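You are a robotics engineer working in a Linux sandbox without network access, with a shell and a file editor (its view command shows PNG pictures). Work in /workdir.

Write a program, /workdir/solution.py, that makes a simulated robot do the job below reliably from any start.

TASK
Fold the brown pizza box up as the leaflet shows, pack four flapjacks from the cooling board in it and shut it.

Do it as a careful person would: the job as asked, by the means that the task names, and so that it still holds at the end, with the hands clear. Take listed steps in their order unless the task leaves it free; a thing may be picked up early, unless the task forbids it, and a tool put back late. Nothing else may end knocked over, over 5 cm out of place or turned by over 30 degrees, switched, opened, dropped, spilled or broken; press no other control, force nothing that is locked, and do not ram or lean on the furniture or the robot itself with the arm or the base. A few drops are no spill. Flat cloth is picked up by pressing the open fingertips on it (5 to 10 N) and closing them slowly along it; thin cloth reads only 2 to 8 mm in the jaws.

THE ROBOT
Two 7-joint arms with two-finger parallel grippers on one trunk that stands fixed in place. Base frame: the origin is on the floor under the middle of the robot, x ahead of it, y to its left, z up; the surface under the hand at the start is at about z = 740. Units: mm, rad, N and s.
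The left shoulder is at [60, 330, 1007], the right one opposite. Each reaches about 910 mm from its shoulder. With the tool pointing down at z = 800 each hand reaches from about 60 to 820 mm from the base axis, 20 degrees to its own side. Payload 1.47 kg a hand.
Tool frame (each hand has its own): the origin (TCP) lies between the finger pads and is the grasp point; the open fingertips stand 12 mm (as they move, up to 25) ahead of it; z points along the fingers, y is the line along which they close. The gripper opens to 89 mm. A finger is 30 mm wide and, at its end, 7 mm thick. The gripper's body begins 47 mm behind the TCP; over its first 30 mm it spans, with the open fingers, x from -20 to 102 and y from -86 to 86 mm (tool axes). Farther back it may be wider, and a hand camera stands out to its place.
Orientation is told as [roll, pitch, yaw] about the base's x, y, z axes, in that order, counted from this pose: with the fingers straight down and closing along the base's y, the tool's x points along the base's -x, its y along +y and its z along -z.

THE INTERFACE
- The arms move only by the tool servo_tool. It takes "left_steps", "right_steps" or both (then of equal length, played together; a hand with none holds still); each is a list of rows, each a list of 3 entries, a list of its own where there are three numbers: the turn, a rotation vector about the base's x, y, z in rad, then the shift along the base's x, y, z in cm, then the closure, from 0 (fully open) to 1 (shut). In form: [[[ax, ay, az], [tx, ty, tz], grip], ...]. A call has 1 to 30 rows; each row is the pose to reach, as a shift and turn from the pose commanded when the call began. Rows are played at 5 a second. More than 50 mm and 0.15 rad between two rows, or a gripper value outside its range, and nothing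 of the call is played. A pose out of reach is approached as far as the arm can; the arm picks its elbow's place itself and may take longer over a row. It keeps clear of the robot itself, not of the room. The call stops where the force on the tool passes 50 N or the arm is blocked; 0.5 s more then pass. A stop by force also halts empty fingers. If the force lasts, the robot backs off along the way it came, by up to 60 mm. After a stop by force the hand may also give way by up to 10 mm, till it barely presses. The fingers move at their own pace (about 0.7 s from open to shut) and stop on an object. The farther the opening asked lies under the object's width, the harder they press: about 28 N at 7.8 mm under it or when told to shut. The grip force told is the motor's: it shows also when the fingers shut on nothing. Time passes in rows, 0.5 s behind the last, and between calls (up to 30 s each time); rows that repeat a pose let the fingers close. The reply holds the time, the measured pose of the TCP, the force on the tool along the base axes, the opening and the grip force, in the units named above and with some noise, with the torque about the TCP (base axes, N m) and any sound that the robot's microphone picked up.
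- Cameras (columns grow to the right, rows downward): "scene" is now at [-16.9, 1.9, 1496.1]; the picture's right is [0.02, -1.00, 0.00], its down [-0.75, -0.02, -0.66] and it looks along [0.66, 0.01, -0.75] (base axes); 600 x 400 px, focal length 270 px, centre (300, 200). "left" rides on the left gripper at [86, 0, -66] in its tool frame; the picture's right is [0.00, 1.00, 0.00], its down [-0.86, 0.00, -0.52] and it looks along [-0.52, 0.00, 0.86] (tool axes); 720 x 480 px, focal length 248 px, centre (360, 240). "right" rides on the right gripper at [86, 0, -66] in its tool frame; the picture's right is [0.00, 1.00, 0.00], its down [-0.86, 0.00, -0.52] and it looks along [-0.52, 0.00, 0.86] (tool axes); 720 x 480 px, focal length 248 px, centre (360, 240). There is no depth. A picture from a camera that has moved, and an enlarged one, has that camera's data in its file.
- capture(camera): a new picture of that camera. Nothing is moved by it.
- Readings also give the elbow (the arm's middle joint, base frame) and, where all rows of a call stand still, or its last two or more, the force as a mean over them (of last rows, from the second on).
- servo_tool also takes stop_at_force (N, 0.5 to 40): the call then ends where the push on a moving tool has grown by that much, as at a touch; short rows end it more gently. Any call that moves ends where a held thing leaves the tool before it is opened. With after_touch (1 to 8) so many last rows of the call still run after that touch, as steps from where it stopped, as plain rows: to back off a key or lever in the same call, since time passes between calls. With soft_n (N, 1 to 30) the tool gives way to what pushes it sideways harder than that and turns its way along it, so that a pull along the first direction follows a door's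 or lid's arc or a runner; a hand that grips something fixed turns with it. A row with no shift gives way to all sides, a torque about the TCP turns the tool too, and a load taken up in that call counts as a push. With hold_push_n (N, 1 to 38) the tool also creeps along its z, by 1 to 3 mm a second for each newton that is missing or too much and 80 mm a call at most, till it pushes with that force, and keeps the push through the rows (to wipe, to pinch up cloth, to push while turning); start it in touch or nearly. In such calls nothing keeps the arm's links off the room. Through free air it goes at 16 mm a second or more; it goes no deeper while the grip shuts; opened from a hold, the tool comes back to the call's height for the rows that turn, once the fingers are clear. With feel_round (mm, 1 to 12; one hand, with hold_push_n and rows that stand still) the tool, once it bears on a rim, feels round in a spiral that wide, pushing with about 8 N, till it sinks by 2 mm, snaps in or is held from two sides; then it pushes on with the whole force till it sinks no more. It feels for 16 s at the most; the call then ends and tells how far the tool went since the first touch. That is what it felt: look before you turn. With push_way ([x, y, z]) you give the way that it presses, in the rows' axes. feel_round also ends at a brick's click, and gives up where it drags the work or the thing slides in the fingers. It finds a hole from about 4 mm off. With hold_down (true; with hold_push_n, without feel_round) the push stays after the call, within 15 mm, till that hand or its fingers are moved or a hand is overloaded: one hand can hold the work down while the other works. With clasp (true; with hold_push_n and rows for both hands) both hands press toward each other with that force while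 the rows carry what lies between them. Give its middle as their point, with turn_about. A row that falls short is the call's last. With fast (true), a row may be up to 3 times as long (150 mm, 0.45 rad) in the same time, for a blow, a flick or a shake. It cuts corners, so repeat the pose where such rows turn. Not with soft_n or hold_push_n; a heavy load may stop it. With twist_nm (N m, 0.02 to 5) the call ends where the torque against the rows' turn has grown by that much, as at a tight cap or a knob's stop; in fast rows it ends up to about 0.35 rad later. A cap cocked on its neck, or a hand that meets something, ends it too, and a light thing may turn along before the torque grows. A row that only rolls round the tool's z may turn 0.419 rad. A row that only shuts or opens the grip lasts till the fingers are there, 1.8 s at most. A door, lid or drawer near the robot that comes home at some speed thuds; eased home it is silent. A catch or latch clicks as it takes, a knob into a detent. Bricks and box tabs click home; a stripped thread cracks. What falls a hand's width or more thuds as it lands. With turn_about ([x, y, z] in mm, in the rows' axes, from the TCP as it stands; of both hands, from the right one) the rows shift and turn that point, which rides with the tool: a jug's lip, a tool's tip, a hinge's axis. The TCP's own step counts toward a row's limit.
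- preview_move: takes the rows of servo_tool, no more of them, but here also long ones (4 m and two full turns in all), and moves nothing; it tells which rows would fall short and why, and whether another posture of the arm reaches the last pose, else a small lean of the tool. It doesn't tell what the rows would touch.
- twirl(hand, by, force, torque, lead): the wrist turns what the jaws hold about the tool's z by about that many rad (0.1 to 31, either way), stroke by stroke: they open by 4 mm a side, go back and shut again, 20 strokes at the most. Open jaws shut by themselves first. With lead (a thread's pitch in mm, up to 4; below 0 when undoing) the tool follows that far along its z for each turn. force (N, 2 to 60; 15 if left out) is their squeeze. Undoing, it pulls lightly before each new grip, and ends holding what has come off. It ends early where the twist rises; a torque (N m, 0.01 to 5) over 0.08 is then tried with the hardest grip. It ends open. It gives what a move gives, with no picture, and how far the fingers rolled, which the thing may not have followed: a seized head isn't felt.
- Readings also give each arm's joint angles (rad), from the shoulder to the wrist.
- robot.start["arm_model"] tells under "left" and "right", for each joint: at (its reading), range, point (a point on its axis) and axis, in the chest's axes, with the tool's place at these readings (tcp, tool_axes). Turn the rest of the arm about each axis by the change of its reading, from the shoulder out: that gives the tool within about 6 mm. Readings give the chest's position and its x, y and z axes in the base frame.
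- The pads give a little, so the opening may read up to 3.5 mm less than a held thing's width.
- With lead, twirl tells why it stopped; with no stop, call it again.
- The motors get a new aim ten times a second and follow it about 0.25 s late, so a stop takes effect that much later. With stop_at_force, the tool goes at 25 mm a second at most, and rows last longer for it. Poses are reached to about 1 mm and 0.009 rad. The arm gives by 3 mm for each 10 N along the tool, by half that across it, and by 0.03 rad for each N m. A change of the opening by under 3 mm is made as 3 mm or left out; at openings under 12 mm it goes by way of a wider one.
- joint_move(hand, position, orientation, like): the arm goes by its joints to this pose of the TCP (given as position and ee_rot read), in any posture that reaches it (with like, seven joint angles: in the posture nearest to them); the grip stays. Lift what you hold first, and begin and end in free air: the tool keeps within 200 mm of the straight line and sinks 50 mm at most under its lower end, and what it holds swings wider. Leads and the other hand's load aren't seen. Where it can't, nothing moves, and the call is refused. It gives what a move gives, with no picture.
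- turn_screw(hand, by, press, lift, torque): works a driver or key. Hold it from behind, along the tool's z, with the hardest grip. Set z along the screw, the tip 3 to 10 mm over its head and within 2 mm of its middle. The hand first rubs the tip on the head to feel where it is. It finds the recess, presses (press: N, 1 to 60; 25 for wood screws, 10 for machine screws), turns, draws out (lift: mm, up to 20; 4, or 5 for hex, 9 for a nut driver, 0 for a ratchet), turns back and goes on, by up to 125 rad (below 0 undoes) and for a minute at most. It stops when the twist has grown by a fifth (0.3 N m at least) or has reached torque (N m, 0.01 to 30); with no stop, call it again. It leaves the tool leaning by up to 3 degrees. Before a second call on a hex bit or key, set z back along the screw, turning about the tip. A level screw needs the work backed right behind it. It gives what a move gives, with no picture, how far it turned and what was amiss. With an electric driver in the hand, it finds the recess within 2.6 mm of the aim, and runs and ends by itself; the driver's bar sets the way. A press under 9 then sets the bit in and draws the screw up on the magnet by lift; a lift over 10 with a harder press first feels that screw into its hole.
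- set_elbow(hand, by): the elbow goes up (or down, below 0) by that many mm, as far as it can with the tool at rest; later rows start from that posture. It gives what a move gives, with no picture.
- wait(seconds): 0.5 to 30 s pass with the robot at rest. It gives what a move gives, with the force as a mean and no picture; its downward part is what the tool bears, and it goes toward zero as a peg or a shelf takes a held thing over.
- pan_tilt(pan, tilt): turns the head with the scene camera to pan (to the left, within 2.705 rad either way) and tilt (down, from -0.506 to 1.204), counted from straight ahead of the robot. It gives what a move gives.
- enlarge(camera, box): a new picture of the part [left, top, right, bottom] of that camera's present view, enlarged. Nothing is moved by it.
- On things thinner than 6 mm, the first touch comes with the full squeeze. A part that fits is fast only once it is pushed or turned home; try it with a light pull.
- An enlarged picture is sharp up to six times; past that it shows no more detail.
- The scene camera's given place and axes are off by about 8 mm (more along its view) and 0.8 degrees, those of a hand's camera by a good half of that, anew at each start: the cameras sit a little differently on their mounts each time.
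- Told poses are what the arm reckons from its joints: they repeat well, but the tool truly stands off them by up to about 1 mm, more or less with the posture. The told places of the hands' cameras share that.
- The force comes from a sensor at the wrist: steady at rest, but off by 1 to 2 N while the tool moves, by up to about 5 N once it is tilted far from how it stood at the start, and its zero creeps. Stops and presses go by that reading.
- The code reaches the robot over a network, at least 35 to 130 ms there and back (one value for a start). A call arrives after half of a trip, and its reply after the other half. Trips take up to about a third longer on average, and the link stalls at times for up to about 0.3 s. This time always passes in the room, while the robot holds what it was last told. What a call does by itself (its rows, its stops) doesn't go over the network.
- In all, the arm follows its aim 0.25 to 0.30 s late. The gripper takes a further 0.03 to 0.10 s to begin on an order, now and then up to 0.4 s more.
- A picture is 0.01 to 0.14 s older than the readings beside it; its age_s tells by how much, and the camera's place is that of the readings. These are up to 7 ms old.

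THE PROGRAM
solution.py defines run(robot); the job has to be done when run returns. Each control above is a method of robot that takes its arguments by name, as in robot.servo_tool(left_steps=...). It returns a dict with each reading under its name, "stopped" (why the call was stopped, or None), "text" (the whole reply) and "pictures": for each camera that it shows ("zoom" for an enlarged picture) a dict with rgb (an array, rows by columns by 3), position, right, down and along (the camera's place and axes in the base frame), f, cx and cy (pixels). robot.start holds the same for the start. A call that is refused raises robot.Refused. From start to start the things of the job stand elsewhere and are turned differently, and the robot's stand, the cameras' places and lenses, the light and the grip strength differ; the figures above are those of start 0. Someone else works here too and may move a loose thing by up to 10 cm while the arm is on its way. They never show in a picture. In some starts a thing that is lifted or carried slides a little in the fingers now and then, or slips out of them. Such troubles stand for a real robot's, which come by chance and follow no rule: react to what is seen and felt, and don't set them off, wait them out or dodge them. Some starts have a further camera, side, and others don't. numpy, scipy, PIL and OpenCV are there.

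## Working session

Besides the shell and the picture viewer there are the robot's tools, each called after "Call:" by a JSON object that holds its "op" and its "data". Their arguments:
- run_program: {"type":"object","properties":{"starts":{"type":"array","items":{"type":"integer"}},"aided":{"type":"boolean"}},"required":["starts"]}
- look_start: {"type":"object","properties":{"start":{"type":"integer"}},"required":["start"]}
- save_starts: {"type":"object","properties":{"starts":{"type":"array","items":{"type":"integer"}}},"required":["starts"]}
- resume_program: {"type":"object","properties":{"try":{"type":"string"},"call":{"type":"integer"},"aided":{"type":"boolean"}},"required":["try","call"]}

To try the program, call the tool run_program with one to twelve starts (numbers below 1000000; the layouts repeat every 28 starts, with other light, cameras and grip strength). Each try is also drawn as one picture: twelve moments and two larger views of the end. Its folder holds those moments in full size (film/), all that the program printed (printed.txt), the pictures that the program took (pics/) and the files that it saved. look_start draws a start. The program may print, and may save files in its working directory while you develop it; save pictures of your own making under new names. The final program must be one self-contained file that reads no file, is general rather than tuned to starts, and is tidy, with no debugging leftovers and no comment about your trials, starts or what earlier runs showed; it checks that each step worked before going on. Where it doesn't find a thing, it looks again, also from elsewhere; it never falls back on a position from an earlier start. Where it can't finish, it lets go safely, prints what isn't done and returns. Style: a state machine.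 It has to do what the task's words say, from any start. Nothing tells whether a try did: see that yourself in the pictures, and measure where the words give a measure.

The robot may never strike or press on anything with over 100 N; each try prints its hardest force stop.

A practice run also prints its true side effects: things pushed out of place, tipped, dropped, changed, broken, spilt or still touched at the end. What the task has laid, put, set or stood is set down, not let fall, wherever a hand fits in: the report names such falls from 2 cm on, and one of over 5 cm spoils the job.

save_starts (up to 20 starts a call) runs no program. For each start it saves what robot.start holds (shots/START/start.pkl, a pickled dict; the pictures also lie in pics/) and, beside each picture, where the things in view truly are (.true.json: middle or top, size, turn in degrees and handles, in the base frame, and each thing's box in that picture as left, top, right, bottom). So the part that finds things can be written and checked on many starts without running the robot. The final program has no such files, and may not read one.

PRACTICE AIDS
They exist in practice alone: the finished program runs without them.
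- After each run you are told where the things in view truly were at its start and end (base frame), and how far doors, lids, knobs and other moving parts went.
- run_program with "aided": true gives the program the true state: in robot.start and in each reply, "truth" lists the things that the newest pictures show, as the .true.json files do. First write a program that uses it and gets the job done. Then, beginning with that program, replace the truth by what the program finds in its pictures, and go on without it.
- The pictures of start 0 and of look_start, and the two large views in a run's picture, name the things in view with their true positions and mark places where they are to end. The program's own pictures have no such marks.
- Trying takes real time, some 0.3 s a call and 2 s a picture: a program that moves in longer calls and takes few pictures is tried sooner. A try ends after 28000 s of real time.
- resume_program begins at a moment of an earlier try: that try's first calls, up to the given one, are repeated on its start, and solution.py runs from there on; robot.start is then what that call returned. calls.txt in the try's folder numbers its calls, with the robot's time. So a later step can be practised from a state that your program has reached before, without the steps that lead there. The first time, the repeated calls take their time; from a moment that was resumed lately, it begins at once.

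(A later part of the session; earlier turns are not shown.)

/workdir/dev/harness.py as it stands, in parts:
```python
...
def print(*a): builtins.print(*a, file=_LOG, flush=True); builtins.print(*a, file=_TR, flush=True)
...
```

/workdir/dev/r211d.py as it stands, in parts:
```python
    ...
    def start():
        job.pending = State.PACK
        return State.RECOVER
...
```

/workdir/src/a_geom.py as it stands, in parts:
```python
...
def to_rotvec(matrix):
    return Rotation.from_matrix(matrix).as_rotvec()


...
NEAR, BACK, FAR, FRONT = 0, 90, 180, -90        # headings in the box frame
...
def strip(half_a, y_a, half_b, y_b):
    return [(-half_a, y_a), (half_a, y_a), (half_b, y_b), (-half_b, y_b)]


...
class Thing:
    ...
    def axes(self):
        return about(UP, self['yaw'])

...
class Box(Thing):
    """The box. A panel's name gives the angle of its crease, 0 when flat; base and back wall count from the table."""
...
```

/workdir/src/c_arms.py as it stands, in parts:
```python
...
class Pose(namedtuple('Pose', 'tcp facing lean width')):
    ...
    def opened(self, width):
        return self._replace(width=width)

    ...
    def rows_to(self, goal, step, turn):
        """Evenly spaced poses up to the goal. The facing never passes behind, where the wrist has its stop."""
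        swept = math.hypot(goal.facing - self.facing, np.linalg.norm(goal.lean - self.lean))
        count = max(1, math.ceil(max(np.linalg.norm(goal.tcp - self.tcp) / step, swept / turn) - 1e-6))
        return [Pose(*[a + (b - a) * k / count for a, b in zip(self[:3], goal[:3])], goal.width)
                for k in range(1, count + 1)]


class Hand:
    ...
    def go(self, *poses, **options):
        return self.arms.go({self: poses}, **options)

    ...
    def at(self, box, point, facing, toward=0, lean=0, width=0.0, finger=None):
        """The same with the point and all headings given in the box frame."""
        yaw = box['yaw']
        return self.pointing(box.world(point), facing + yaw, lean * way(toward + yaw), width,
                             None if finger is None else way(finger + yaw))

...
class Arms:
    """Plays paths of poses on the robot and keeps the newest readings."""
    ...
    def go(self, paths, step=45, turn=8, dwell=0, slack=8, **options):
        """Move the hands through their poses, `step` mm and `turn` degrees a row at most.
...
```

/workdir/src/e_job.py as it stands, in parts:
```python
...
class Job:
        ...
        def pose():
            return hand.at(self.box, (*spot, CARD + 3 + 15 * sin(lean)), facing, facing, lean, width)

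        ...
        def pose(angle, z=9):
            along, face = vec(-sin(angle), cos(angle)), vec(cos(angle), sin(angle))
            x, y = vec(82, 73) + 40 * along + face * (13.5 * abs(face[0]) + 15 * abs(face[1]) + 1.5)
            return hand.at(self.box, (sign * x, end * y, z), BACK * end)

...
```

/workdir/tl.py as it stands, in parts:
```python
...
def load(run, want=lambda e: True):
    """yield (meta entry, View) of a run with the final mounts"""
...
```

View /workdir/runs/083_start221/film.png

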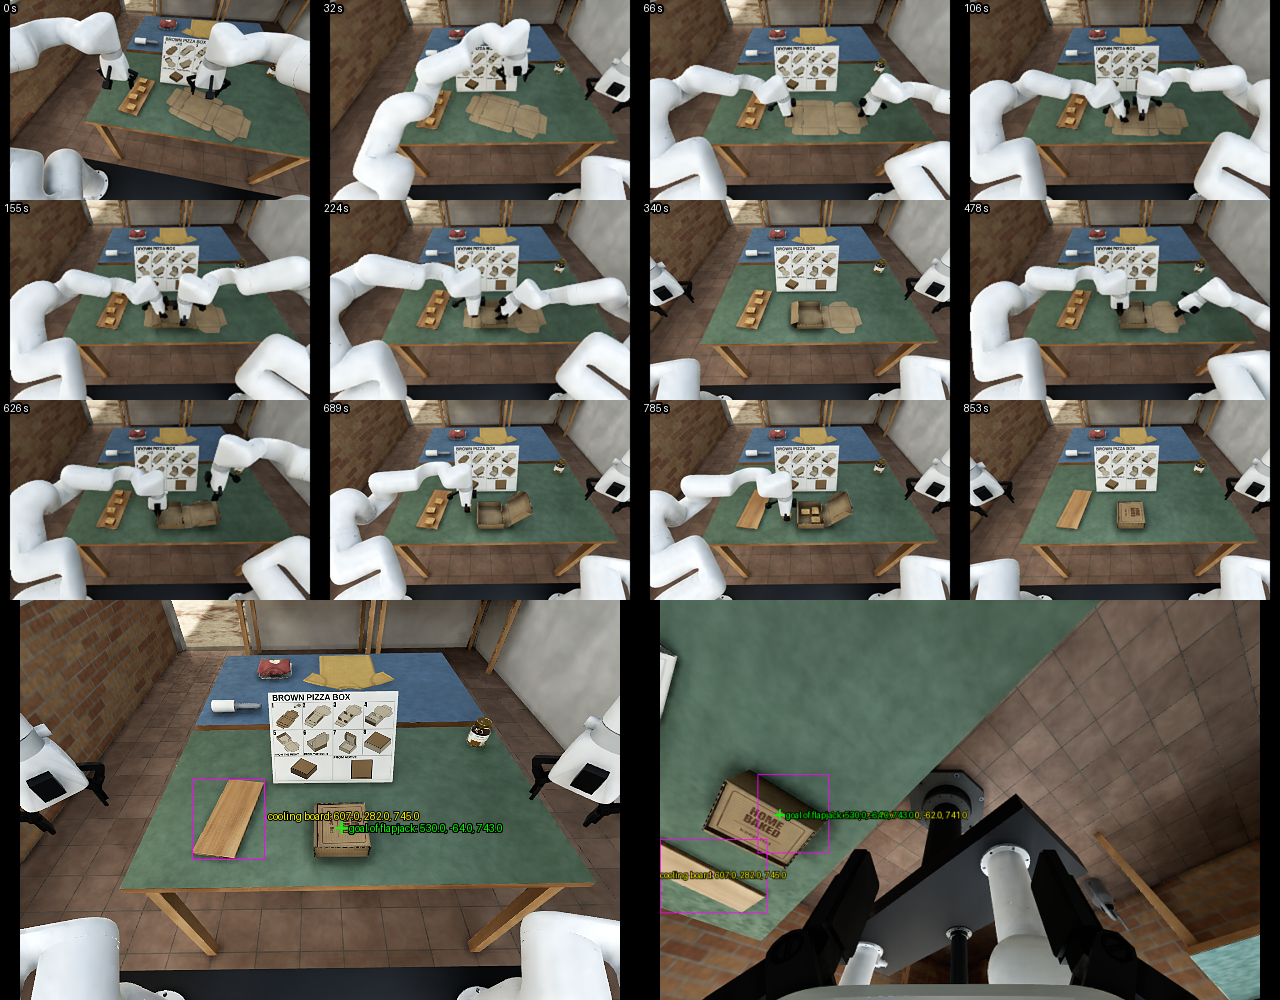

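View /workdir/runs/083_start224/film.png

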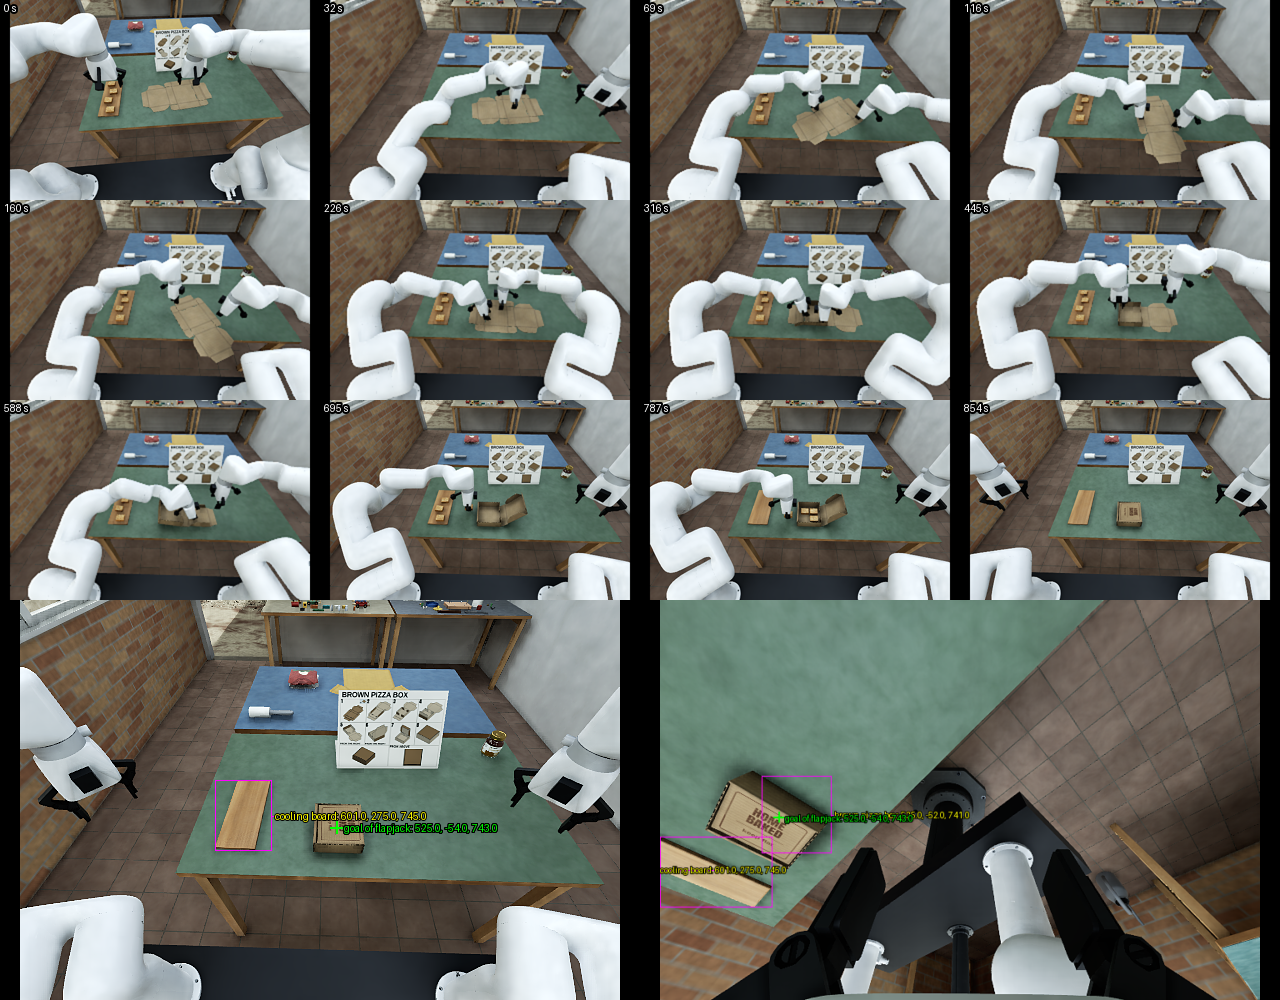

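```bash
cd /workdir && awk '{printf "%s:%s:%s  ", $1,$2,substr($4,1,5)} NR%10==0 {print ""}' runs/083_start221/calls.txt | sed -n 10,30p; ls runs/083_start221/pics | head -80 | tr '\n' ' '; echo; cat b.sh; cat dev/r4.py | head -80
```

```text
91:126.5:servo  92:128.9:servo  93:130.5:servo  94:132.1:servo  95:133.2:servo  96:135.0:servo  97:136.8:servo  98:138.6:servo  99:142.4:servo  100:143.6:servo  
101:144.8:servo  102:151.4:servo  103:152.2:servo  104:154.6:servo  105:156.0:servo  106:156.0:captu  107:157.6:servo  108:157.7:captu  109:160.0:servo  110:166.6:servo  
111:168.5:servo  112:171.1:servo  113:173.3:servo  114:179.9:servo  115:181.9:servo  116:184.3:servo  117:185.7:servo  118:185.9:captu  119:187.9:servo  120:189.6:servo  
121:192.2:servo  122:192.2:captu  123:192.3:captu  124:193.9:servo  125:195.7:servo  126:197.7:servo  127:197.7:captu  128:200.2:servo  129:206.8:servo  130:208.4:servo  
131:210.8:servo  132:213.0:servo  133:219.6:servo  134:221.2:servo  135:223.6:servo  136:225.0:servo  137:225.0:captu  138:228.6:servo  139:228.7:captu  140:230.5:servo  
141:232.0:servo  142:233.8:servo  143:237.2:servo  144:241.8:servo  145:243.5:servo  146:243.6:captu  147:245.1:servo  148:248.1:servo  149:250.8:servo  150:256.2:servo  
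151:258.0:servo  152:259.8:servo  153:263.4:servo  154:264.4:servo  155:266.2:servo  156:267.4:servo  157:271.4:servo  158:272.9:joint  159:276.3:servo  160:277.3:joint  
161:277.4:captu  162:278.9:enlar  163:281.3:servo  164:281.4:captu  165:283.8:servo  166:287.3:servo  167:287.4:captu  168:290.8:servo  169:298.9:servo  170:302.6:servo  
171:302.7:captu  172:302.8:captu  173:304.6:servo  174:306.4:servo  175:307.8:servo  176:307.8:captu  177:310.8:servo  178:313.2:servo  179:318.6:servo  180:320.4:servo  
181:322.1:servo  182:325.4:servo  183:326.4:servo  184:327.8:servo  185:329.0:servo  186:332.8:servo  187:334.2:joint  188:338.4:servo  189:339.9:joint  190:340.0:captu  
191:342.0:enlar  192:345.1:servo  193:345.2:captu  194:348.5:servo  195:352.6:servo  196:352.6:captu  197:356.0:servo  198:363.4:servo  199:363.5:captu  200:363.6:captu  
201:365.3:servo  202:366.9:servo  203:368.6:servo  204:369.6:servo  205:370.9:servo  206:371.0:captu  207:371.1:captu  208:372.9:servo  209:372.9:captu  210:373.0:captu  
211:375.5:servo  212:375.5:captu  213:375.6:captu  214:379.6:servo  215:381.9:servo  216:382.0:captu  217:382.1:captu  218:383.9:servo  219:386.3:servo  220:387.7:servo  
221:387.7:captu  222:390.5:servo  223:392.9:servo  224:398.3:servo  225:400.1:servo  226:401.9:servo  227:405.0:servo  228:406.8:servo  229:408.6:servo  230:410.4:servo  
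231:412.0:servo  232:413.4:servo  233:415.0:servo  234:416.6:servo  235:417.9:servo  236:419.5:servo  237:420.9:servo  238:422.7:servo  239:424.5:servo  240:426.2:servo  
241:426.3:captu  242:426.7:captu  243:429.8:servo  244:433.7:joint  245:435.9:servo  246:437.7:servo  247:437.8:captu  248:437.9:captu  249:439.6:servo  250:441.8:servo  
251:443.5:servo  252:443.5:captu  253:445.5:servo  254:451.1:servo  255:452.9:servo  256:454.6:servo  257:460.2:servo  258:463.2:servo  259:466.6:servo  260:466.6:captu  
261:473.5:servo  262:477.7:servo  263:479.5:servo  264:480.9:servo  265:482.5:servo  266:485.9:servo  267:489.2:servo  268:489.3:captu  269:489.4:captu  270:491.1:servo  
271:493.5:servo  272:494.8:servo  273:494.9:captu  274:497.7:servo  275:499.5:servo  276:501.7:servo  277:503.3:servo  278:504.9:servo  279:506.0:servo  280:507.6:servo  
281:508.6:servo  282:510.4:servo  283:513.0:servo  284:514.2:servo  285:515.4:servo  286:522.0:servo  287:522.9:servo  288:525.1:servo  289:526.6:servo  290:526.7:captu  
291:528.4:servo  292:529.8:servo  293:531.3:servo  294:531.3:captu  295:531.4:captu  296:533.2:servo  297:535.0:servo  298:536.9:servo  299:537.0:captu  300:539.1:servo  
000_left.json 000_left.png 000_right.json 000_right.png 000_scene.json 000_scene.png 000_side.json 000_side.png 006_scene.json 006_scene.png 007_zoom.json 007_zoom.png 009_right.json 009_right.png 011_right.json 011_right.png 014_right.json 014_right.png 016_right.json 016_right.png 020_left.json 020_left.png 022_left.json 022_left.png 025_left.json 025_left.png 027_left.json 027_left.png 032_left.json 032_left.png 033_right.json 033_right.png 040_left.json 040_left.png 041_right.json 041_right.png 043_left.json 043_left.png 044_right.json 044_right.png 047_left.json 047_left.png 048_right.json 048_right.png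 050_left.json 050_left.png 051_right.json 051_right.png 058_left.json 058_left.png 059_right.json 059_right.png 062_left.json 062_left.png 063_right.json 063_right.png 065_left.json 065_left.png 066_right.json 066_right.png 070_left.json 070_left.png 071_right.json 071_right.png 076_right.json 076_right.png 097_right.json 097_right.png 102_left.json 102_left.png 103_right.json 103_right.png 108_right.json 108_right.png 129_right.json 129_right.png 131_right.json 131_right.png 143_right.json 143_right.png 
#!/bin/bash
python3 - "$@" <<'P'
import sys,glob
s='\n\n\n'.join(open(f).read().strip('\n') for f in sorted(glob.glob('/workdir/src/[a-z]_*.py')))+'\n'
if len(sys.argv)>1: s+=open('/workdir/dev/harness.py').read()+''.join(open(f).read() for f in sys.argv[1:])
compile(s,'solution.py','exec'); open('/workdir/solution.py','w').write(s)
P
def run(robot):
    spy = Spy(robot); job = spy.job = Job(spy)
    watch(job, spy, 'locate', 'review')
    def ff(views, box, names, *a, _f=fit_folds, **k):
        r = _f(views, box, names, *a, **k)
        if traceback.extract_stack()[-2].name not in ('review', 'find_again', '<listcomp>'): print(f'#{spy.n}', traceback.extract_stack()[-2].name, *['%s %.0f/%s' % (n, r[n], spy.fresh.get(n, {}).get('now')) for n in names])
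        return r
    globals()['fit_folds'] = ff
    for name in ('survey', 'align', 'fold_sides', 'fold_ears', 'fold_front', 'raise_lid', 'fold_lid_flaps', 'pack', 'shut', 'recover'):
        def staged(_f=getattr(job, name), _n=name):
            job.state = _n; spy.wait(seconds=0.5); tag = _n
            while tag in SNAPS: tag += ':'
            if job.room: snapshot(job, spy, tag)
            print('==', tag, spy.n, 't=%.0f' % spy.t)
            if _n == 'recover':
                job.troubles = getattr(job, 'troubles', 0) + 1
                if job.troubles > MAX_TROUBLES: raise SystemExit
            return _f()
        setattr(job, name, staged)
    if FORCE:
        def checked(*a, _f=job.check):
            _f(*a); job.troubles = -1; job.clear_hands(); job.state = 'recover'; print('  forced review'); job.review()
        job.check = checked
    def looked(_f=job.look_into_tray):
        r = _f(); print('  cover %.2f' % (len(r) / ONE_FLAPJACK), 'true', [(job.box.local(t['centre']).round(), round(wrap(t['yaw'] - job.box['yaw'], 180)), t['tilt']) for t in spy.jacks if abs(job.box.local(t['centre'])).max() < 90]); return r
    job.look_into_tray = looked
    def outside(view, *a, _f=job.outside):
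        r = _f(view, *a); T = [Flapjack(x=t['centre'][0], y=t['centre'][1], yaw=t['yaw']) for t in spy.jacks]
        errs = [(lambda t: '(%.0f %.0f %.0f)' % (j['x'] - t['x'], j['y'] - t['y'], wrap(j['yaw'] - t['yaw'], 180)))(min(T, key=j.distance)) for j in r] if T else len(r)
        print(f'  #{spy.n} jacks', *errs if T else [errs], 'of', len(T)); return r
    job.outside = outside
    def fit2(views, box, *a, _f=fit, **k):
        r = _f(views, box, *a, **k)
        if traceback.extract_stack()[-2].name in ('slide', 'put'): spy.vs(r[0], '  leg to %.0f %s/%s' % (box['yaw'] % 360, sum(o.matched for o in r[1]), sum(o.seen for o in r[1])))
        return r
    globals()['fit'] = fit2
    try:
        if SNAP:
            restore(job, spy, SNAP[1]); first = getattr(job, SNAP[0]); job.survey = first
            pending = job.pending
            def start(): job.pending = pending; return first()
            job.survey = start
        job.run()
    except (Exception, SystemExit):
        print(traceback.format_exc()[-600:])
    job.overview(); spy.vs(job.box, 'end')
    print({k: v['now'] for k, v in spy.parts.items() if 'now' in v})
FORCE = False; MAX_TROUBLES = 3
```

```bash
cd /workdir && cat > solution.py <<'E'
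def run(robot):
    print(robot.start['text'])
    print({k: v for k, v in robot.start.items() if k not in ('text', 'pictures', 'arm_model', 'truth')})
E
python3 - <<'P'
import pickle,glob
s=pickle.load(open(sorted(glob.glob('/workdir/shots/*/start.pkl'))[0],'rb'))
print([j['range'] for j in s['arm_model']['right']['joints']] if 'joints' in s['arm_model']['right'] else s['arm_model']['right'])
P
```

```text
{'at': [1.45421, -0.32812, -0.89099, 2.10085, -0.26599, 1.2617, -2.46877], 'range': [[-3.05433, 3.05433], [-2.02458, 2.05949], [-3.05433, 3.05433], [-0.05236, 3.15905], [-3.05433, 3.05433], [-1.65806, 3.10669], [-3.05433, 3.05433]], 'point': [[60.0, -330.0, 0.0], [60.0, -330.0, 0.0], [49.0, -423.8, 277.4], [93.2, -397.5, 288.0], [378.9, -196.0, 255.2], [378.9, -196.0, 255.2], [438.4, -148.6, 158.2]], 'axis': [[0.0, 0.0, 1.0], [-0.9932, 0.1163, 0.0], [-0.0375, -0.3201, 0.9466], [-0.5387, 0.8043, 0.2507], [0.7451, 0.5937, -0.3038], [-0.6231, 0.7821, 0.0002], [0.0003, 0.0005, -1.0]], 'slides': [False, False, False, False, False, False, False], 'tcp': [438.4, -148.5, 8.4], 'tool_axes': [[-1.0, 0.0002, -0.0003], [0.0002, 1.0, 0.0005], [0.0003, 0.0005, -1.0]]}
```

Call:
{"op": "resume_program", "data": {"try": "083_start221", "call": 155}}

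```text
start 221: the program ran to its end; ended at 266 s after 0 calls; force stops 0; side effects: bake box inner is still touched; picture: runs/084_start221/film.png
truly, at the start (base frame, mm): brown pizza box middle [577.0, -100.0, 741.0], turned 159.0 degrees; flapjack middle [571.0, 300.0, 759.0], turned 87.0 degrees; brown pizza box inside top [576.0, -101.0, 743.0], turned 159.0 degrees; flapjack middle [491.0, 289.0, 759.0], turned 79.0 degrees; flapjack middle [643.0, 264.0, 759.0], turned 77.0 degrees; flapjack middle [723.0, 275.0, 759.0], turned 83.0 degrees; brown pizza box right side middle [478.0, -61.0, 741.0], turned to -0.0 degrees (shut 90.0, open 0.0); brown pizza box right back ear middle [442.0, -155.0, 741.0], turned to 0.0 degrees (shut 90.0, open 0.0); brown pizza box back wall middle [540.0, -194.0, 741.0], turned to -0.0 degrees (shut 90.0, open 0.0); brown pizza box right front ear middle [516.0, 34.0, 741.0], turned to -0.0 degrees (shut 90.0, open 0.0); brown pizza box right lid wing middle [415.0, -251.0, 741.0], turned to 0.0 degrees (shut 90.0, open 0.0); brown pizza box front wall middle [613.0, -6.0, 741.0], turned to -0.0 degrees (shut 90.0, open 0.0); brown pizza box lid middle [505.0, -283.0, 741.0], turned to 0.0 degrees (shut 90.0, open 0.0); brown pizza box wall top middle [623.0, 20.0, 741.0], turned to -0.0 degrees (shut 90.0, open 0.0); cooling board middle [607.0, 282.0, 745.0], turned 81.0 degrees; brown pizza box inner wall middle [633.0, 45.0, 741.0], turned to 0.0 degrees (shut 90.0, open 0.0)
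truly, at the end (base frame, mm): brown pizza box middle [533.0, -80.0, 742.0], turned 179.0 degrees; flapjack middle [571.0, 300.0, 759.0], turned 87.0 degrees; brown pizza box inside top [533.0, -82.0, 743.0], turned 179.0 degrees; flapjack middle [491.0, 289.0, 759.0], turned 79.0 degrees; flapjack middle [643.0, 264.0, 759.0], turned 77.0 degrees; flapjack middle [723.0, 275.0, 759.0], turned 83.0 degrees; brown pizza box wall top middle [534.0, -4.0, 792.0], turned to 48.2 degrees (shut 90.0, open 0.0); brown pizza box inner wall middle [534.0, -19.0, 774.0], turned to 100.7 degrees (shut 90.0, open 0.0); brown pizza box front wall middle [534.0, -2.0, 766.0], turned to 87.4 degrees (shut 90.0, open 0.0); brown pizza box right front ear middle [481.0, -6.0, 767.0], turned to 89.4 degrees (shut 90.0, open 0.0); brown pizza box left front ear middle [587.0, -7.0, 767.0], turned to 89.4 degrees (shut 90.0, open 0.0); brown pizza box right side middle [451.0, -79.0, 766.0], turned to 87.9 degrees (shut 90.0, open 0.0); brown pizza box left side middle [615.0, -81.0, 766.0], turned to 87.9 degrees (shut 90.0, open 0.0); brown pizza box left back ear middle [588.0, -152.0, 766.0], turned to 93.5 degrees (shut 90.0, open 0.0); brown pizza box right back ear middle [477.0, -152.0, 766.0], turned to 92.3 degrees (shut 90.0, open 0.0); brown pizza box back wall middle [532.0, -181.0, 742.0], turned to -0.1 degrees (shut 90.0, open 0.0)
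truly, parts that move: brown pizza box right side turns from 90 (shut) to 0 (open) degrees: -0 at the start, -0 to 146.5 on the way, 87.9 at the end; brown pizza box right back ear turns from 90 (shut) to 0 (open) degrees: 0 at the start, -27.9 to 158.9 on the way, 92.3 at the end; brown pizza box back wall turns from 90 (shut) to 0 (open) degrees: -0 at the start, -0.2 to -0 on the way, -0.1 at the end; brown pizza box right front ear turns from 90 (shut) to 0 (open) degrees: -0 at the start, -27.9 to 148.7 on the way, 89.4 at the end; brown pizza box right lid wing turns from 90 (shut) to 0 (open) degrees: 0 at the start, 0 to 0 on the way, 0 at the end; brown pizza box front wall turns from 90 (shut) to 0 (open) degrees: -0 at the start, -0 to 91.8 on the way, 87.4 at the end; brown pizza box lid turns from 90 (shut) to 0 (open) degrees: 0 at the start, 0 to 0 on the way, 0 at the end; brown pizza box wall top turns from 90 (shut) to 0 (open) degrees: -0 at the start, -0.1 to 60.7 on the way, 48.2 at the end
time_s: 266.2
left_position: [533.5, -10.1, 789.6]
left_ee_rot: [0.003, 0.004, 3.129]
left_force: [0.1, -1.7, 2.2]
left_mean force: [-0.04, -1.31, 1.84]
left_torque: [0.05, 0.02, 0.01]
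left_width: 32.4
left_grip_force: 1.0
left_joint angles: [-0.213, 0.984, 1.093, 1.686, -0.974, 1.107, 1.173]
left_elbow: [321.0, 339.1, 1149.1]
right_position: [435.2, -6.0, 862.6]
right_ee_rot: [-0.697, 0.011, 1.574]
right_force: [-1.2, 0.2, -0.2]
right_mean force: [-1.26, 0.18, -0.18]
right_torque: [0.0, -0.18, 0.01]
right_width: 0.0
right_grip_force: 22.9
right_joint angles: [-0.394, 2.054, 1.833, 2.484, -2.529, 2.241, 3.061]
right_elbow: [325.1, -384.9, 883.0]
left joints allow a turn about the tool's z of: [4.363, -2.793]
chest position: [-0.1, -0.1, 1007.0]
chest axes: [[1.0, 0.0, 0.0], [0.0, 1.0, 0.0], [0.0, 0.0, 1.0]]
head pan, tilt: [0.002, 0.852]
{'stopped': None, 'time_s': 266.2, 'left_position': [533.5, -10.1, 789.6], 'left_ee_rot': [0.003, 0.004, 3.129], 'left_force': [0.1, -1.7, 2.2], 'left_mean force': [-0.04, -1.31, 1.84], 'left_torque': [0.05, 0.02, 0.01], 'left_width': 32.4, 'left_grip_force': 1.0, 'left_joint angles': [-0.213, 0.984, 1.093, 1.686, -0.974, 1.107, 1.173], 'left_elbow': [321.0, 339.1, 1149.1], 'right_position': [435.2, -6.0, 862.6], 'right_ee_rot': [-0.697, 0.011, 1.574], 'right_force': [-1.2, 0.2, -0.2], 'right_mean force': [-1.26, 0.18, -0.18], 'right_torque': [0.0, -0.18, 0.01], 'right_width': 0.0, 'right_grip_force': 22.9, 'right_joint angles': [-0.394, 2.054, 1.833, 2.484, -2.529, 2.241, 3.061], 'right_elbow': [325.1, -384.9, 883.0], "left joints allow a turn about the tool's z of": [4.363, -2.793], 'chest position': [-0.1, -0.1, 1007.0], 'chest axes': [[1.0, 0.0, 0.0], [0.0, 1.0, 0.0], [0.0, 0.0, 1.0]], 'head pan, tilt': [0.002, 0.852]}
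```

```bash
cd /workdir && ./b.sh && md5sum solution.py final_083.py; ls runs | tr '\n' ' ' | tail -c 1500; echo; ls runs/074_start*/ | head -12; f=$(ls runs/074_start*/trace.txt | head -1); grep -n latch $f | head -8 | cut -c1-400
```

```text
6d072f10fb1a390de6dd010741f5ccab  solution.py
6d072f10fb1a390de6dd010741f5ccab  final_083.py
t19 066_start2 066_start3 066_start8 067_start0 068_start0 068_start17 068_start19 068_start2 068_start3 068_start8 069_start12 069_start17 069_start19 069_start2 069_start24 069_start3 069_start6 069_start8 070_start1 070_start12 070_start17 070_start18 070_start19 070_start22 070_start24 070_start26 070_start3 070_start5 070_start6 070_start7 071_start10 071_start11 071_start13 071_start14 071_start15 071_start16 071_start20 071_start21 071_start23 071_start25 071_start4 071_start9 072_start1 072_start14 072_start18 072_start27 072_start3 072_start32 072_start38 072_start43 072_start44 072_start48 072_start54 072_start7 073_start100 073_start101 073_start102 073_start103 073_start104 073_start105 073_start106 073_start107 073_start108 073_start109 073_start110 073_start111 074_start101 074_start109 074_start110 074_start112 074_start114 074_start116 074_start117 074_start118 074_start120 074_start121 074_start124 074_start48 075_start196 075_start197 075_start198 075_start199 075_start200 075_start201 075_start202 075_start203 075_start204 075_start205 075_start206 075_start207 076_start200 077_start208 077_start209 077_start210 077_start211 077_start212 077_start213 077_start214 077_start215 077_start216 077_start217 077_start218 077_start228 078_start211 079_start211 080_start211 081_start211 082_start211 083_start219 083_start220 083_start221 083_start222 083_start223 083_start224 083_start225 083_start226 083_start227 083_start229 083_start230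 083_start239 084_start221 
runs/074_start101/:
calls.txt
film
film.png
log.txt
meta.json
pics
printed.txt
snaps.json
solution.py
trace.txt

254:  305 t=399 fold_front/latch/lift_off L  [ -0.  -70.1  25.8] w9.2 g23 F [ 0.2 -0.4 -0.4] R* [ 3.9 20.5 62.6] w56.0 g0 F [ 0.3  0.1 -0.3]
255:  306 t=403 staged/fold_front/latch L  [  0.2 -70.6  25.7] w9.2 g22 F [ 0.5 -0.3 -0.7] R* [ 66.4 -73.   63.2] w0.0 g19 F [-0.3 -0.5  0. ]
256:  307 t=405 fold_front/latch/press L  [ -0.8 -71.1  23.9] w9.2 g22 F [-2.3 -0.8 -5.8] R* [ 66.3 -73.8  54.3] w0.0 g19 F [ 4.   0.2 10.7]
257:  308 t=407 fold_front/latch/press L  [ -1.2 -71.4  23.5] w9.2 g23 F [-3.7 -0.4 -6.8] R* [ 65.9 -74.4  53.3] w0.0 g18 F [ 7.5  1.2 21.7]
258:  309 t=409 fold_front/latch/press L  [ -1.6 -71.8  23.1] w9.6 g22 F [-4.5 -0.2 -7.7] R* [ 65.1 -74.5  52.5] w0.0 g18 F [ 9.6  2.8 31.5]
259:   ! 309 fold_front/latch/press heard: click, click
260:  310 t=410 staged/fold_front/latch L* [  0.4 -69.7  26.3] w29.6 g0 F [ 0.2 -0.2 -0.4] R  [ 64.7 -74.8  52. ] w0.0 g19 F [ 8.2  2.5 30.5]
261:  311 t=412 fold_front/latch/lift_off L  [  0.1 -69.8  25.9] w29.6 g0 F [ 0.1 -0.1 -0.3] R* [ 65.7 -72.9  85.9] w0.0 g19 F [-0.1 -0.6 -0.2]
```

```bash
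cd /workdir && cp -r src src_bak10 && cat > dev/p1.py <<'E'


def run(robot):
    arms = Arms(robot); right = arms.right
    box = Box(x=533.0, y=-80.0, yaw=179.0)
    right.aim = right.pose.opened(0)
    def show(tag, r):
        print(tag, r['right_position'], r['right_joint angles'], r['right_elbow'], r['right_force'], 'left elbow', r['left_elbow'])
    def preview(tag, b=box):
        poses = [right.at(b, p, BACK, NEAR, 40) for p in ((70, 20, 100), (70, -73, 85), (66, -73, 63))]
        rows = [row for a, c in zip([right.aim, *poses], poses) for row in a.rows_to(c, 45, 8)]
        steps = [[to_rotvec(p.axes @ right.aim.axes.T).tolist(), ((p.tcp - right.aim.tcp) / 10).tolist(), 1.0] for p in rows]
        print(tag, len(rows), robot.preview_move(right_steps=steps)['text'][:420].replace('\n', ' | '))
    show('start', robot.start)
    preview('as is')
    for by in 40, 40, 60, 60:
        r = robot.set_elbow(hand='right', by=by); arms.read(r); show(f'elbow +{by}', r)
        preview('  then')
    read = arms.read
    def reading(r):
        read(r); show('   move', r)
    arms.read = reading
    for p in (70, 20, 100), (70, -73, 85), (66, -73, 63):
        right.go(right.at(box, p, BACK, NEAR, 40))
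E
python3 - <<'P'
import glob
s='\n\n\n'.join(open(f).read().strip('\n') for f in sorted(glob.glob('/workdir/src/[a-z]_*.py')))+'\n'+open('/workdir/dev/p1.py').read()
compile(s,'x','exec'); open('/workdir/solution.py','w').write(s)
P
```

```text
(no output)
```

Call:
{"op": "resume_program", "data": {"try": "083_start221", "call": 152}}

```text
start 221: the program ran to its end; ended at 270 s after 12 calls; force stops 0; side effects: bake box front is still touched; bake box inner is still touched; picture: runs/085_start221/film.png
truly, at the start (base frame, mm): brown pizza box middle [577.0, -100.0, 741.0], turned 159.0 degrees; flapjack middle [571.0, 300.0, 759.0], turned 87.0 degrees; brown pizza box inside top [576.0, -101.0, 743.0], turned 159.0 degrees; flapjack middle [491.0, 289.0, 759.0], turned 79.0 degrees; flapjack middle [643.0, 264.0, 759.0], turned 77.0 degrees; flapjack middle [723.0, 275.0, 759.0], turned 83.0 degrees; brown pizza box right side middle [478.0, -61.0, 741.0], turned to -0.0 degrees (shut 90.0, open 0.0); brown pizza box right back ear middle [442.0, -155.0, 741.0], turned to 0.0 degrees (shut 90.0, open 0.0); brown pizza box back wall middle [540.0, -194.0, 741.0], turned to -0.0 degrees (shut 90.0, open 0.0); brown pizza box right front ear middle [516.0, 34.0, 741.0], turned to -0.0 degrees (shut 90.0, open 0.0); brown pizza box right lid wing middle [415.0, -251.0, 741.0], turned to 0.0 degrees (shut 90.0, open 0.0); brown pizza box front wall middle [613.0, -6.0, 741.0], turned to -0.0 degrees (shut 90.0, open 0.0); brown pizza box lid middle [505.0, -283.0, 741.0], turned to 0.0 degrees (shut 90.0, open 0.0); brown pizza box wall top middle [623.0, 20.0, 741.0], turned to -0.0 degrees (shut 90.0, open 0.0); cooling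 board middle [607.0, 282.0, 745.0], turned 81.0 degrees; brown pizza box inner wall middle [633.0, 45.0, 741.0], turned to 0.0 degrees (shut 90.0, open 0.0)
truly, at the end (base frame, mm): brown pizza box middle [533.0, -83.0, 742.0], turned 180.0 degrees; flapjack middle [571.0, 300.0, 759.0], turned 87.0 degrees; brown pizza box inside top [533.0, -85.0, 743.0], turned 180.0 degrees; flapjack middle [491.0, 289.0, 759.0], turned 79.0 degrees; flapjack middle [643.0, 264.0, 759.0], turned 77.0 degrees; flapjack middle [723.0, 275.0, 759.0], turned 83.0 degrees; brown pizza box wall top middle [534.0, -10.0, 791.0], turned to 60.7 degrees (shut 90.0, open 0.0); brown pizza box inner wall middle [534.0, -13.0, 769.0], turned to 118.7 degrees (shut 90.0, open 0.0); brown pizza box front wall middle [534.0, -6.0, 766.0], turned to 90.5 degrees (shut 90.0, open 0.0); brown pizza box right front ear middle [480.0, -9.0, 767.0], turned to 90.0 degrees (shut 90.0, open 0.0); brown pizza box left front ear middle [587.0, -10.0, 767.0], turned to 90.0 degrees (shut 90.0, open 0.0); brown pizza box right side middle [451.0, -82.0, 766.0], turned to 88.0 degrees (shut 90.0, open 0.0); brown pizza box left side middle [615.0, -83.0, 766.0], turned to 88.0 degrees (shut 90.0, open 0.0); brown pizza box left back ear middle [588.0, -155.0, 766.0], turned to 93.5 degrees (shut 90.0, open 0.0); brown pizza box right back ear middle [477.0, -155.0, 766.0], turned to 92.4 degrees (shut 90.0, open 0.0); brown pizza box back wall middle [532.0, -184.0, 742.0], turned to -0.1 degrees (shut 90.0, open 0.0)
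truly, parts that move: brown pizza box right side turns from 90 (shut) to 0 (open) degrees: -0 at the start, -0 to 146.5 on the way, 88 at the end; brown pizza box right back ear turns from 90 (shut) to 0 (open) degrees: 0 at the start, -27.9 to 158.9 on the way, 92.4 at the end; brown pizza box back wall turns from 90 (shut) to 0 (open) degrees: -0 at the start, -0.2 to -0 on the way, -0.1 at the end; brown pizza box right front ear turns from 90 (shut) to 0 (open) degrees: -0 at the start, -27.9 to 148.7 on the way, 90 at the end; brown pizza box right lid wing turns from 90 (shut) to 0 (open) degrees: 0 at the start, 0 to 0 on the way, 0 at the end; brown pizza box front wall turns from 90 (shut) to 0 (open) degrees: -0 at the start, -0 to 91.8 on the way, 90.5 at the end; brown pizza box lid turns from 90 (shut) to 0 (open) degrees: 0 at the start, 0 to 0 on the way, 0 at the end; brown pizza box wall top turns from 90 (shut) to 0 (open) degrees: -0 at the start, -0.1 to 60.7 on the way, 60.7 at the end
start [527.8, -117.0, 823.0] [-0.948, 0.908, 1.26, 2.187, -0.616, 0.59, 2.201] [241.1, -496.0, 1174.9] [-0.8, -0.1, -0.6] left elbow [321.9, 338.9, 1149.1]
as is 11 right hand would fall short: row 11 (row 11: joint 2, 7 at its end (1 is at the shoulder); short by 23.0 mm and 0.017 rad; another posture of the arm reaches the last pose)
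elbow +40 [527.9, -117.4, 822.5] [-0.867, 0.737, 1.169, 2.211, -0.307, 0.513, 1.986] [234.1, -460.0, 1210.0] [-0.7, 0.0, -0.3] left elbow [321.9, 338.9, 1149.1]
  then 11 every row is in reach
elbow +40 [527.4, -116.9, 822.8] [-0.667, 0.511, 0.977, 2.22, 0.192, 0.497, 1.628] [219.9, -400.0, 1248.0] [-0.8, 0.2, -0.6] left elbow [321.9, 338.9, 1149.1]
  then 11 every row is in reach
elbow +60 [527.9, -117.1, 822.7] [-0.363, 0.38, 0.672, 2.194, 0.529, 0.564, 1.391] [209.1, -352.0, 1263.9] [-0.5, 0.2, -0.5] left elbow [322.0, 339.1, 1148.1]
  then 11 every row is in reach
elbow +60 [527.8, -117.0, 823.0] [-0.031, 0.321, 0.326, 2.175, 0.719, 0.635, 1.264] [200.0, -316.9, 1269.0] [-0.8, 0.5, -0.8] left elbow [322.0, 339.1, 1148.1]
  then 11 every row is in reach
   move [446.9, -98.5, 858.8] [2.29, 0.553, -1.421, 2.69, 0.691, -0.056, 1.904] [-6.9, -175.1, 1251.8] [0.0, -0.2, -0.4] left elbow [322.0, 339.1, 1148.1]
   move [448.8, -6.1, 842.9] [2.187, 0.775, -1.236, 2.438, 0.726, 0.122, 2.063] [-25.1, -124.0, 1204.0] [-1.0, 0.2, -0.3] left elbow [322.0, 339.1, 1148.1]
   move [452.6, -5.7, 821.0] [2.091, 0.777, -1.127, 2.424, 0.749, 0.054, 2.056] [-9.0, -113.9, 1200.0] [-0.2, -0.1, -0.2] left elbow [322.0, 339.1, 1148.1]
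```

```bash
cd /workdir && ./b.sh && md5sum solution.py && cat runs/085_start221/printed.txt
```

```text
6d072f10fb1a390de6dd010741f5ccab  solution.py
start [527.8, -117.0, 823.0] [-0.948, 0.908, 1.26, 2.187, -0.616, 0.59, 2.201] [241.1, -496.0, 1174.9] [-0.8, -0.1, -0.6] left elbow [321.9, 338.9, 1149.1]
as is 11 right hand would fall short: row 11 (row 11: joint 2, 7 at its end (1 is at the shoulder); short by 23.0 mm and 0.017 rad; another posture of the arm reaches the last pose)
elbow +40 [527.9, -117.4, 822.5] [-0.867, 0.737, 1.169, 2.211, -0.307, 0.513, 1.986] [234.1, -460.0, 1210.0] [-0.7, 0.0, -0.3] left elbow [321.9, 338.9, 1149.1]
  then 11 every row is in reach
elbow +40 [527.4, -116.9, 822.8] [-0.667, 0.511, 0.977, 2.22, 0.192, 0.497, 1.628] [219.9, -400.0, 1248.0] [-0.8, 0.2, -0.6] left elbow [321.9, 338.9, 1149.1]
  then 11 every row is in reach
elbow +60 [527.9, -117.1, 822.7] [-0.363, 0.38, 0.672, 2.194, 0.529, 0.564, 1.391] [209.1, -352.0, 1263.9] [-0.5, 0.2, -0.5] left elbow [322.0, 339.1, 1148.1]
  then 11 every row is in reach
elbow +60 [527.8, -117.0, 823.0] [-0.031, 0.321, 0.326, 2.175, 0.719, 0.635, 1.264] [200.0, -316.9, 1269.0] [-0.8, 0.5, -0.8] left elbow [322.0, 339.1, 1148.1]
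  then 11 every row is in reach
   move [446.9, -98.5, 858.8] [2.29, 0.553, -1.421, 2.69, 0.691, -0.056, 1.904] [-6.9, -175.1, 1251.8] [0.0, -0.2, -0.4] left elbow [322.0, 339.1, 1148.1]
   move [448.8, -6.1, 842.9] [2.187, 0.775, -1.236, 2.438, 0.726, 0.122, 2.063] [-25.1, -124.0, 1204.0] [-1.0, 0.2, -0.3] left elbow [322.0, 339.1, 1148.1]
   move [452.6, -5.7, 821.0] [2.091, 0.777, -1.127, 2.424, 0.749, 0.054, 2.056] [-9.0, -113.9, 1200.0] [-0.2, -0.1, -0.2] left elbow [322.0, 339.1, 1148.1]
```

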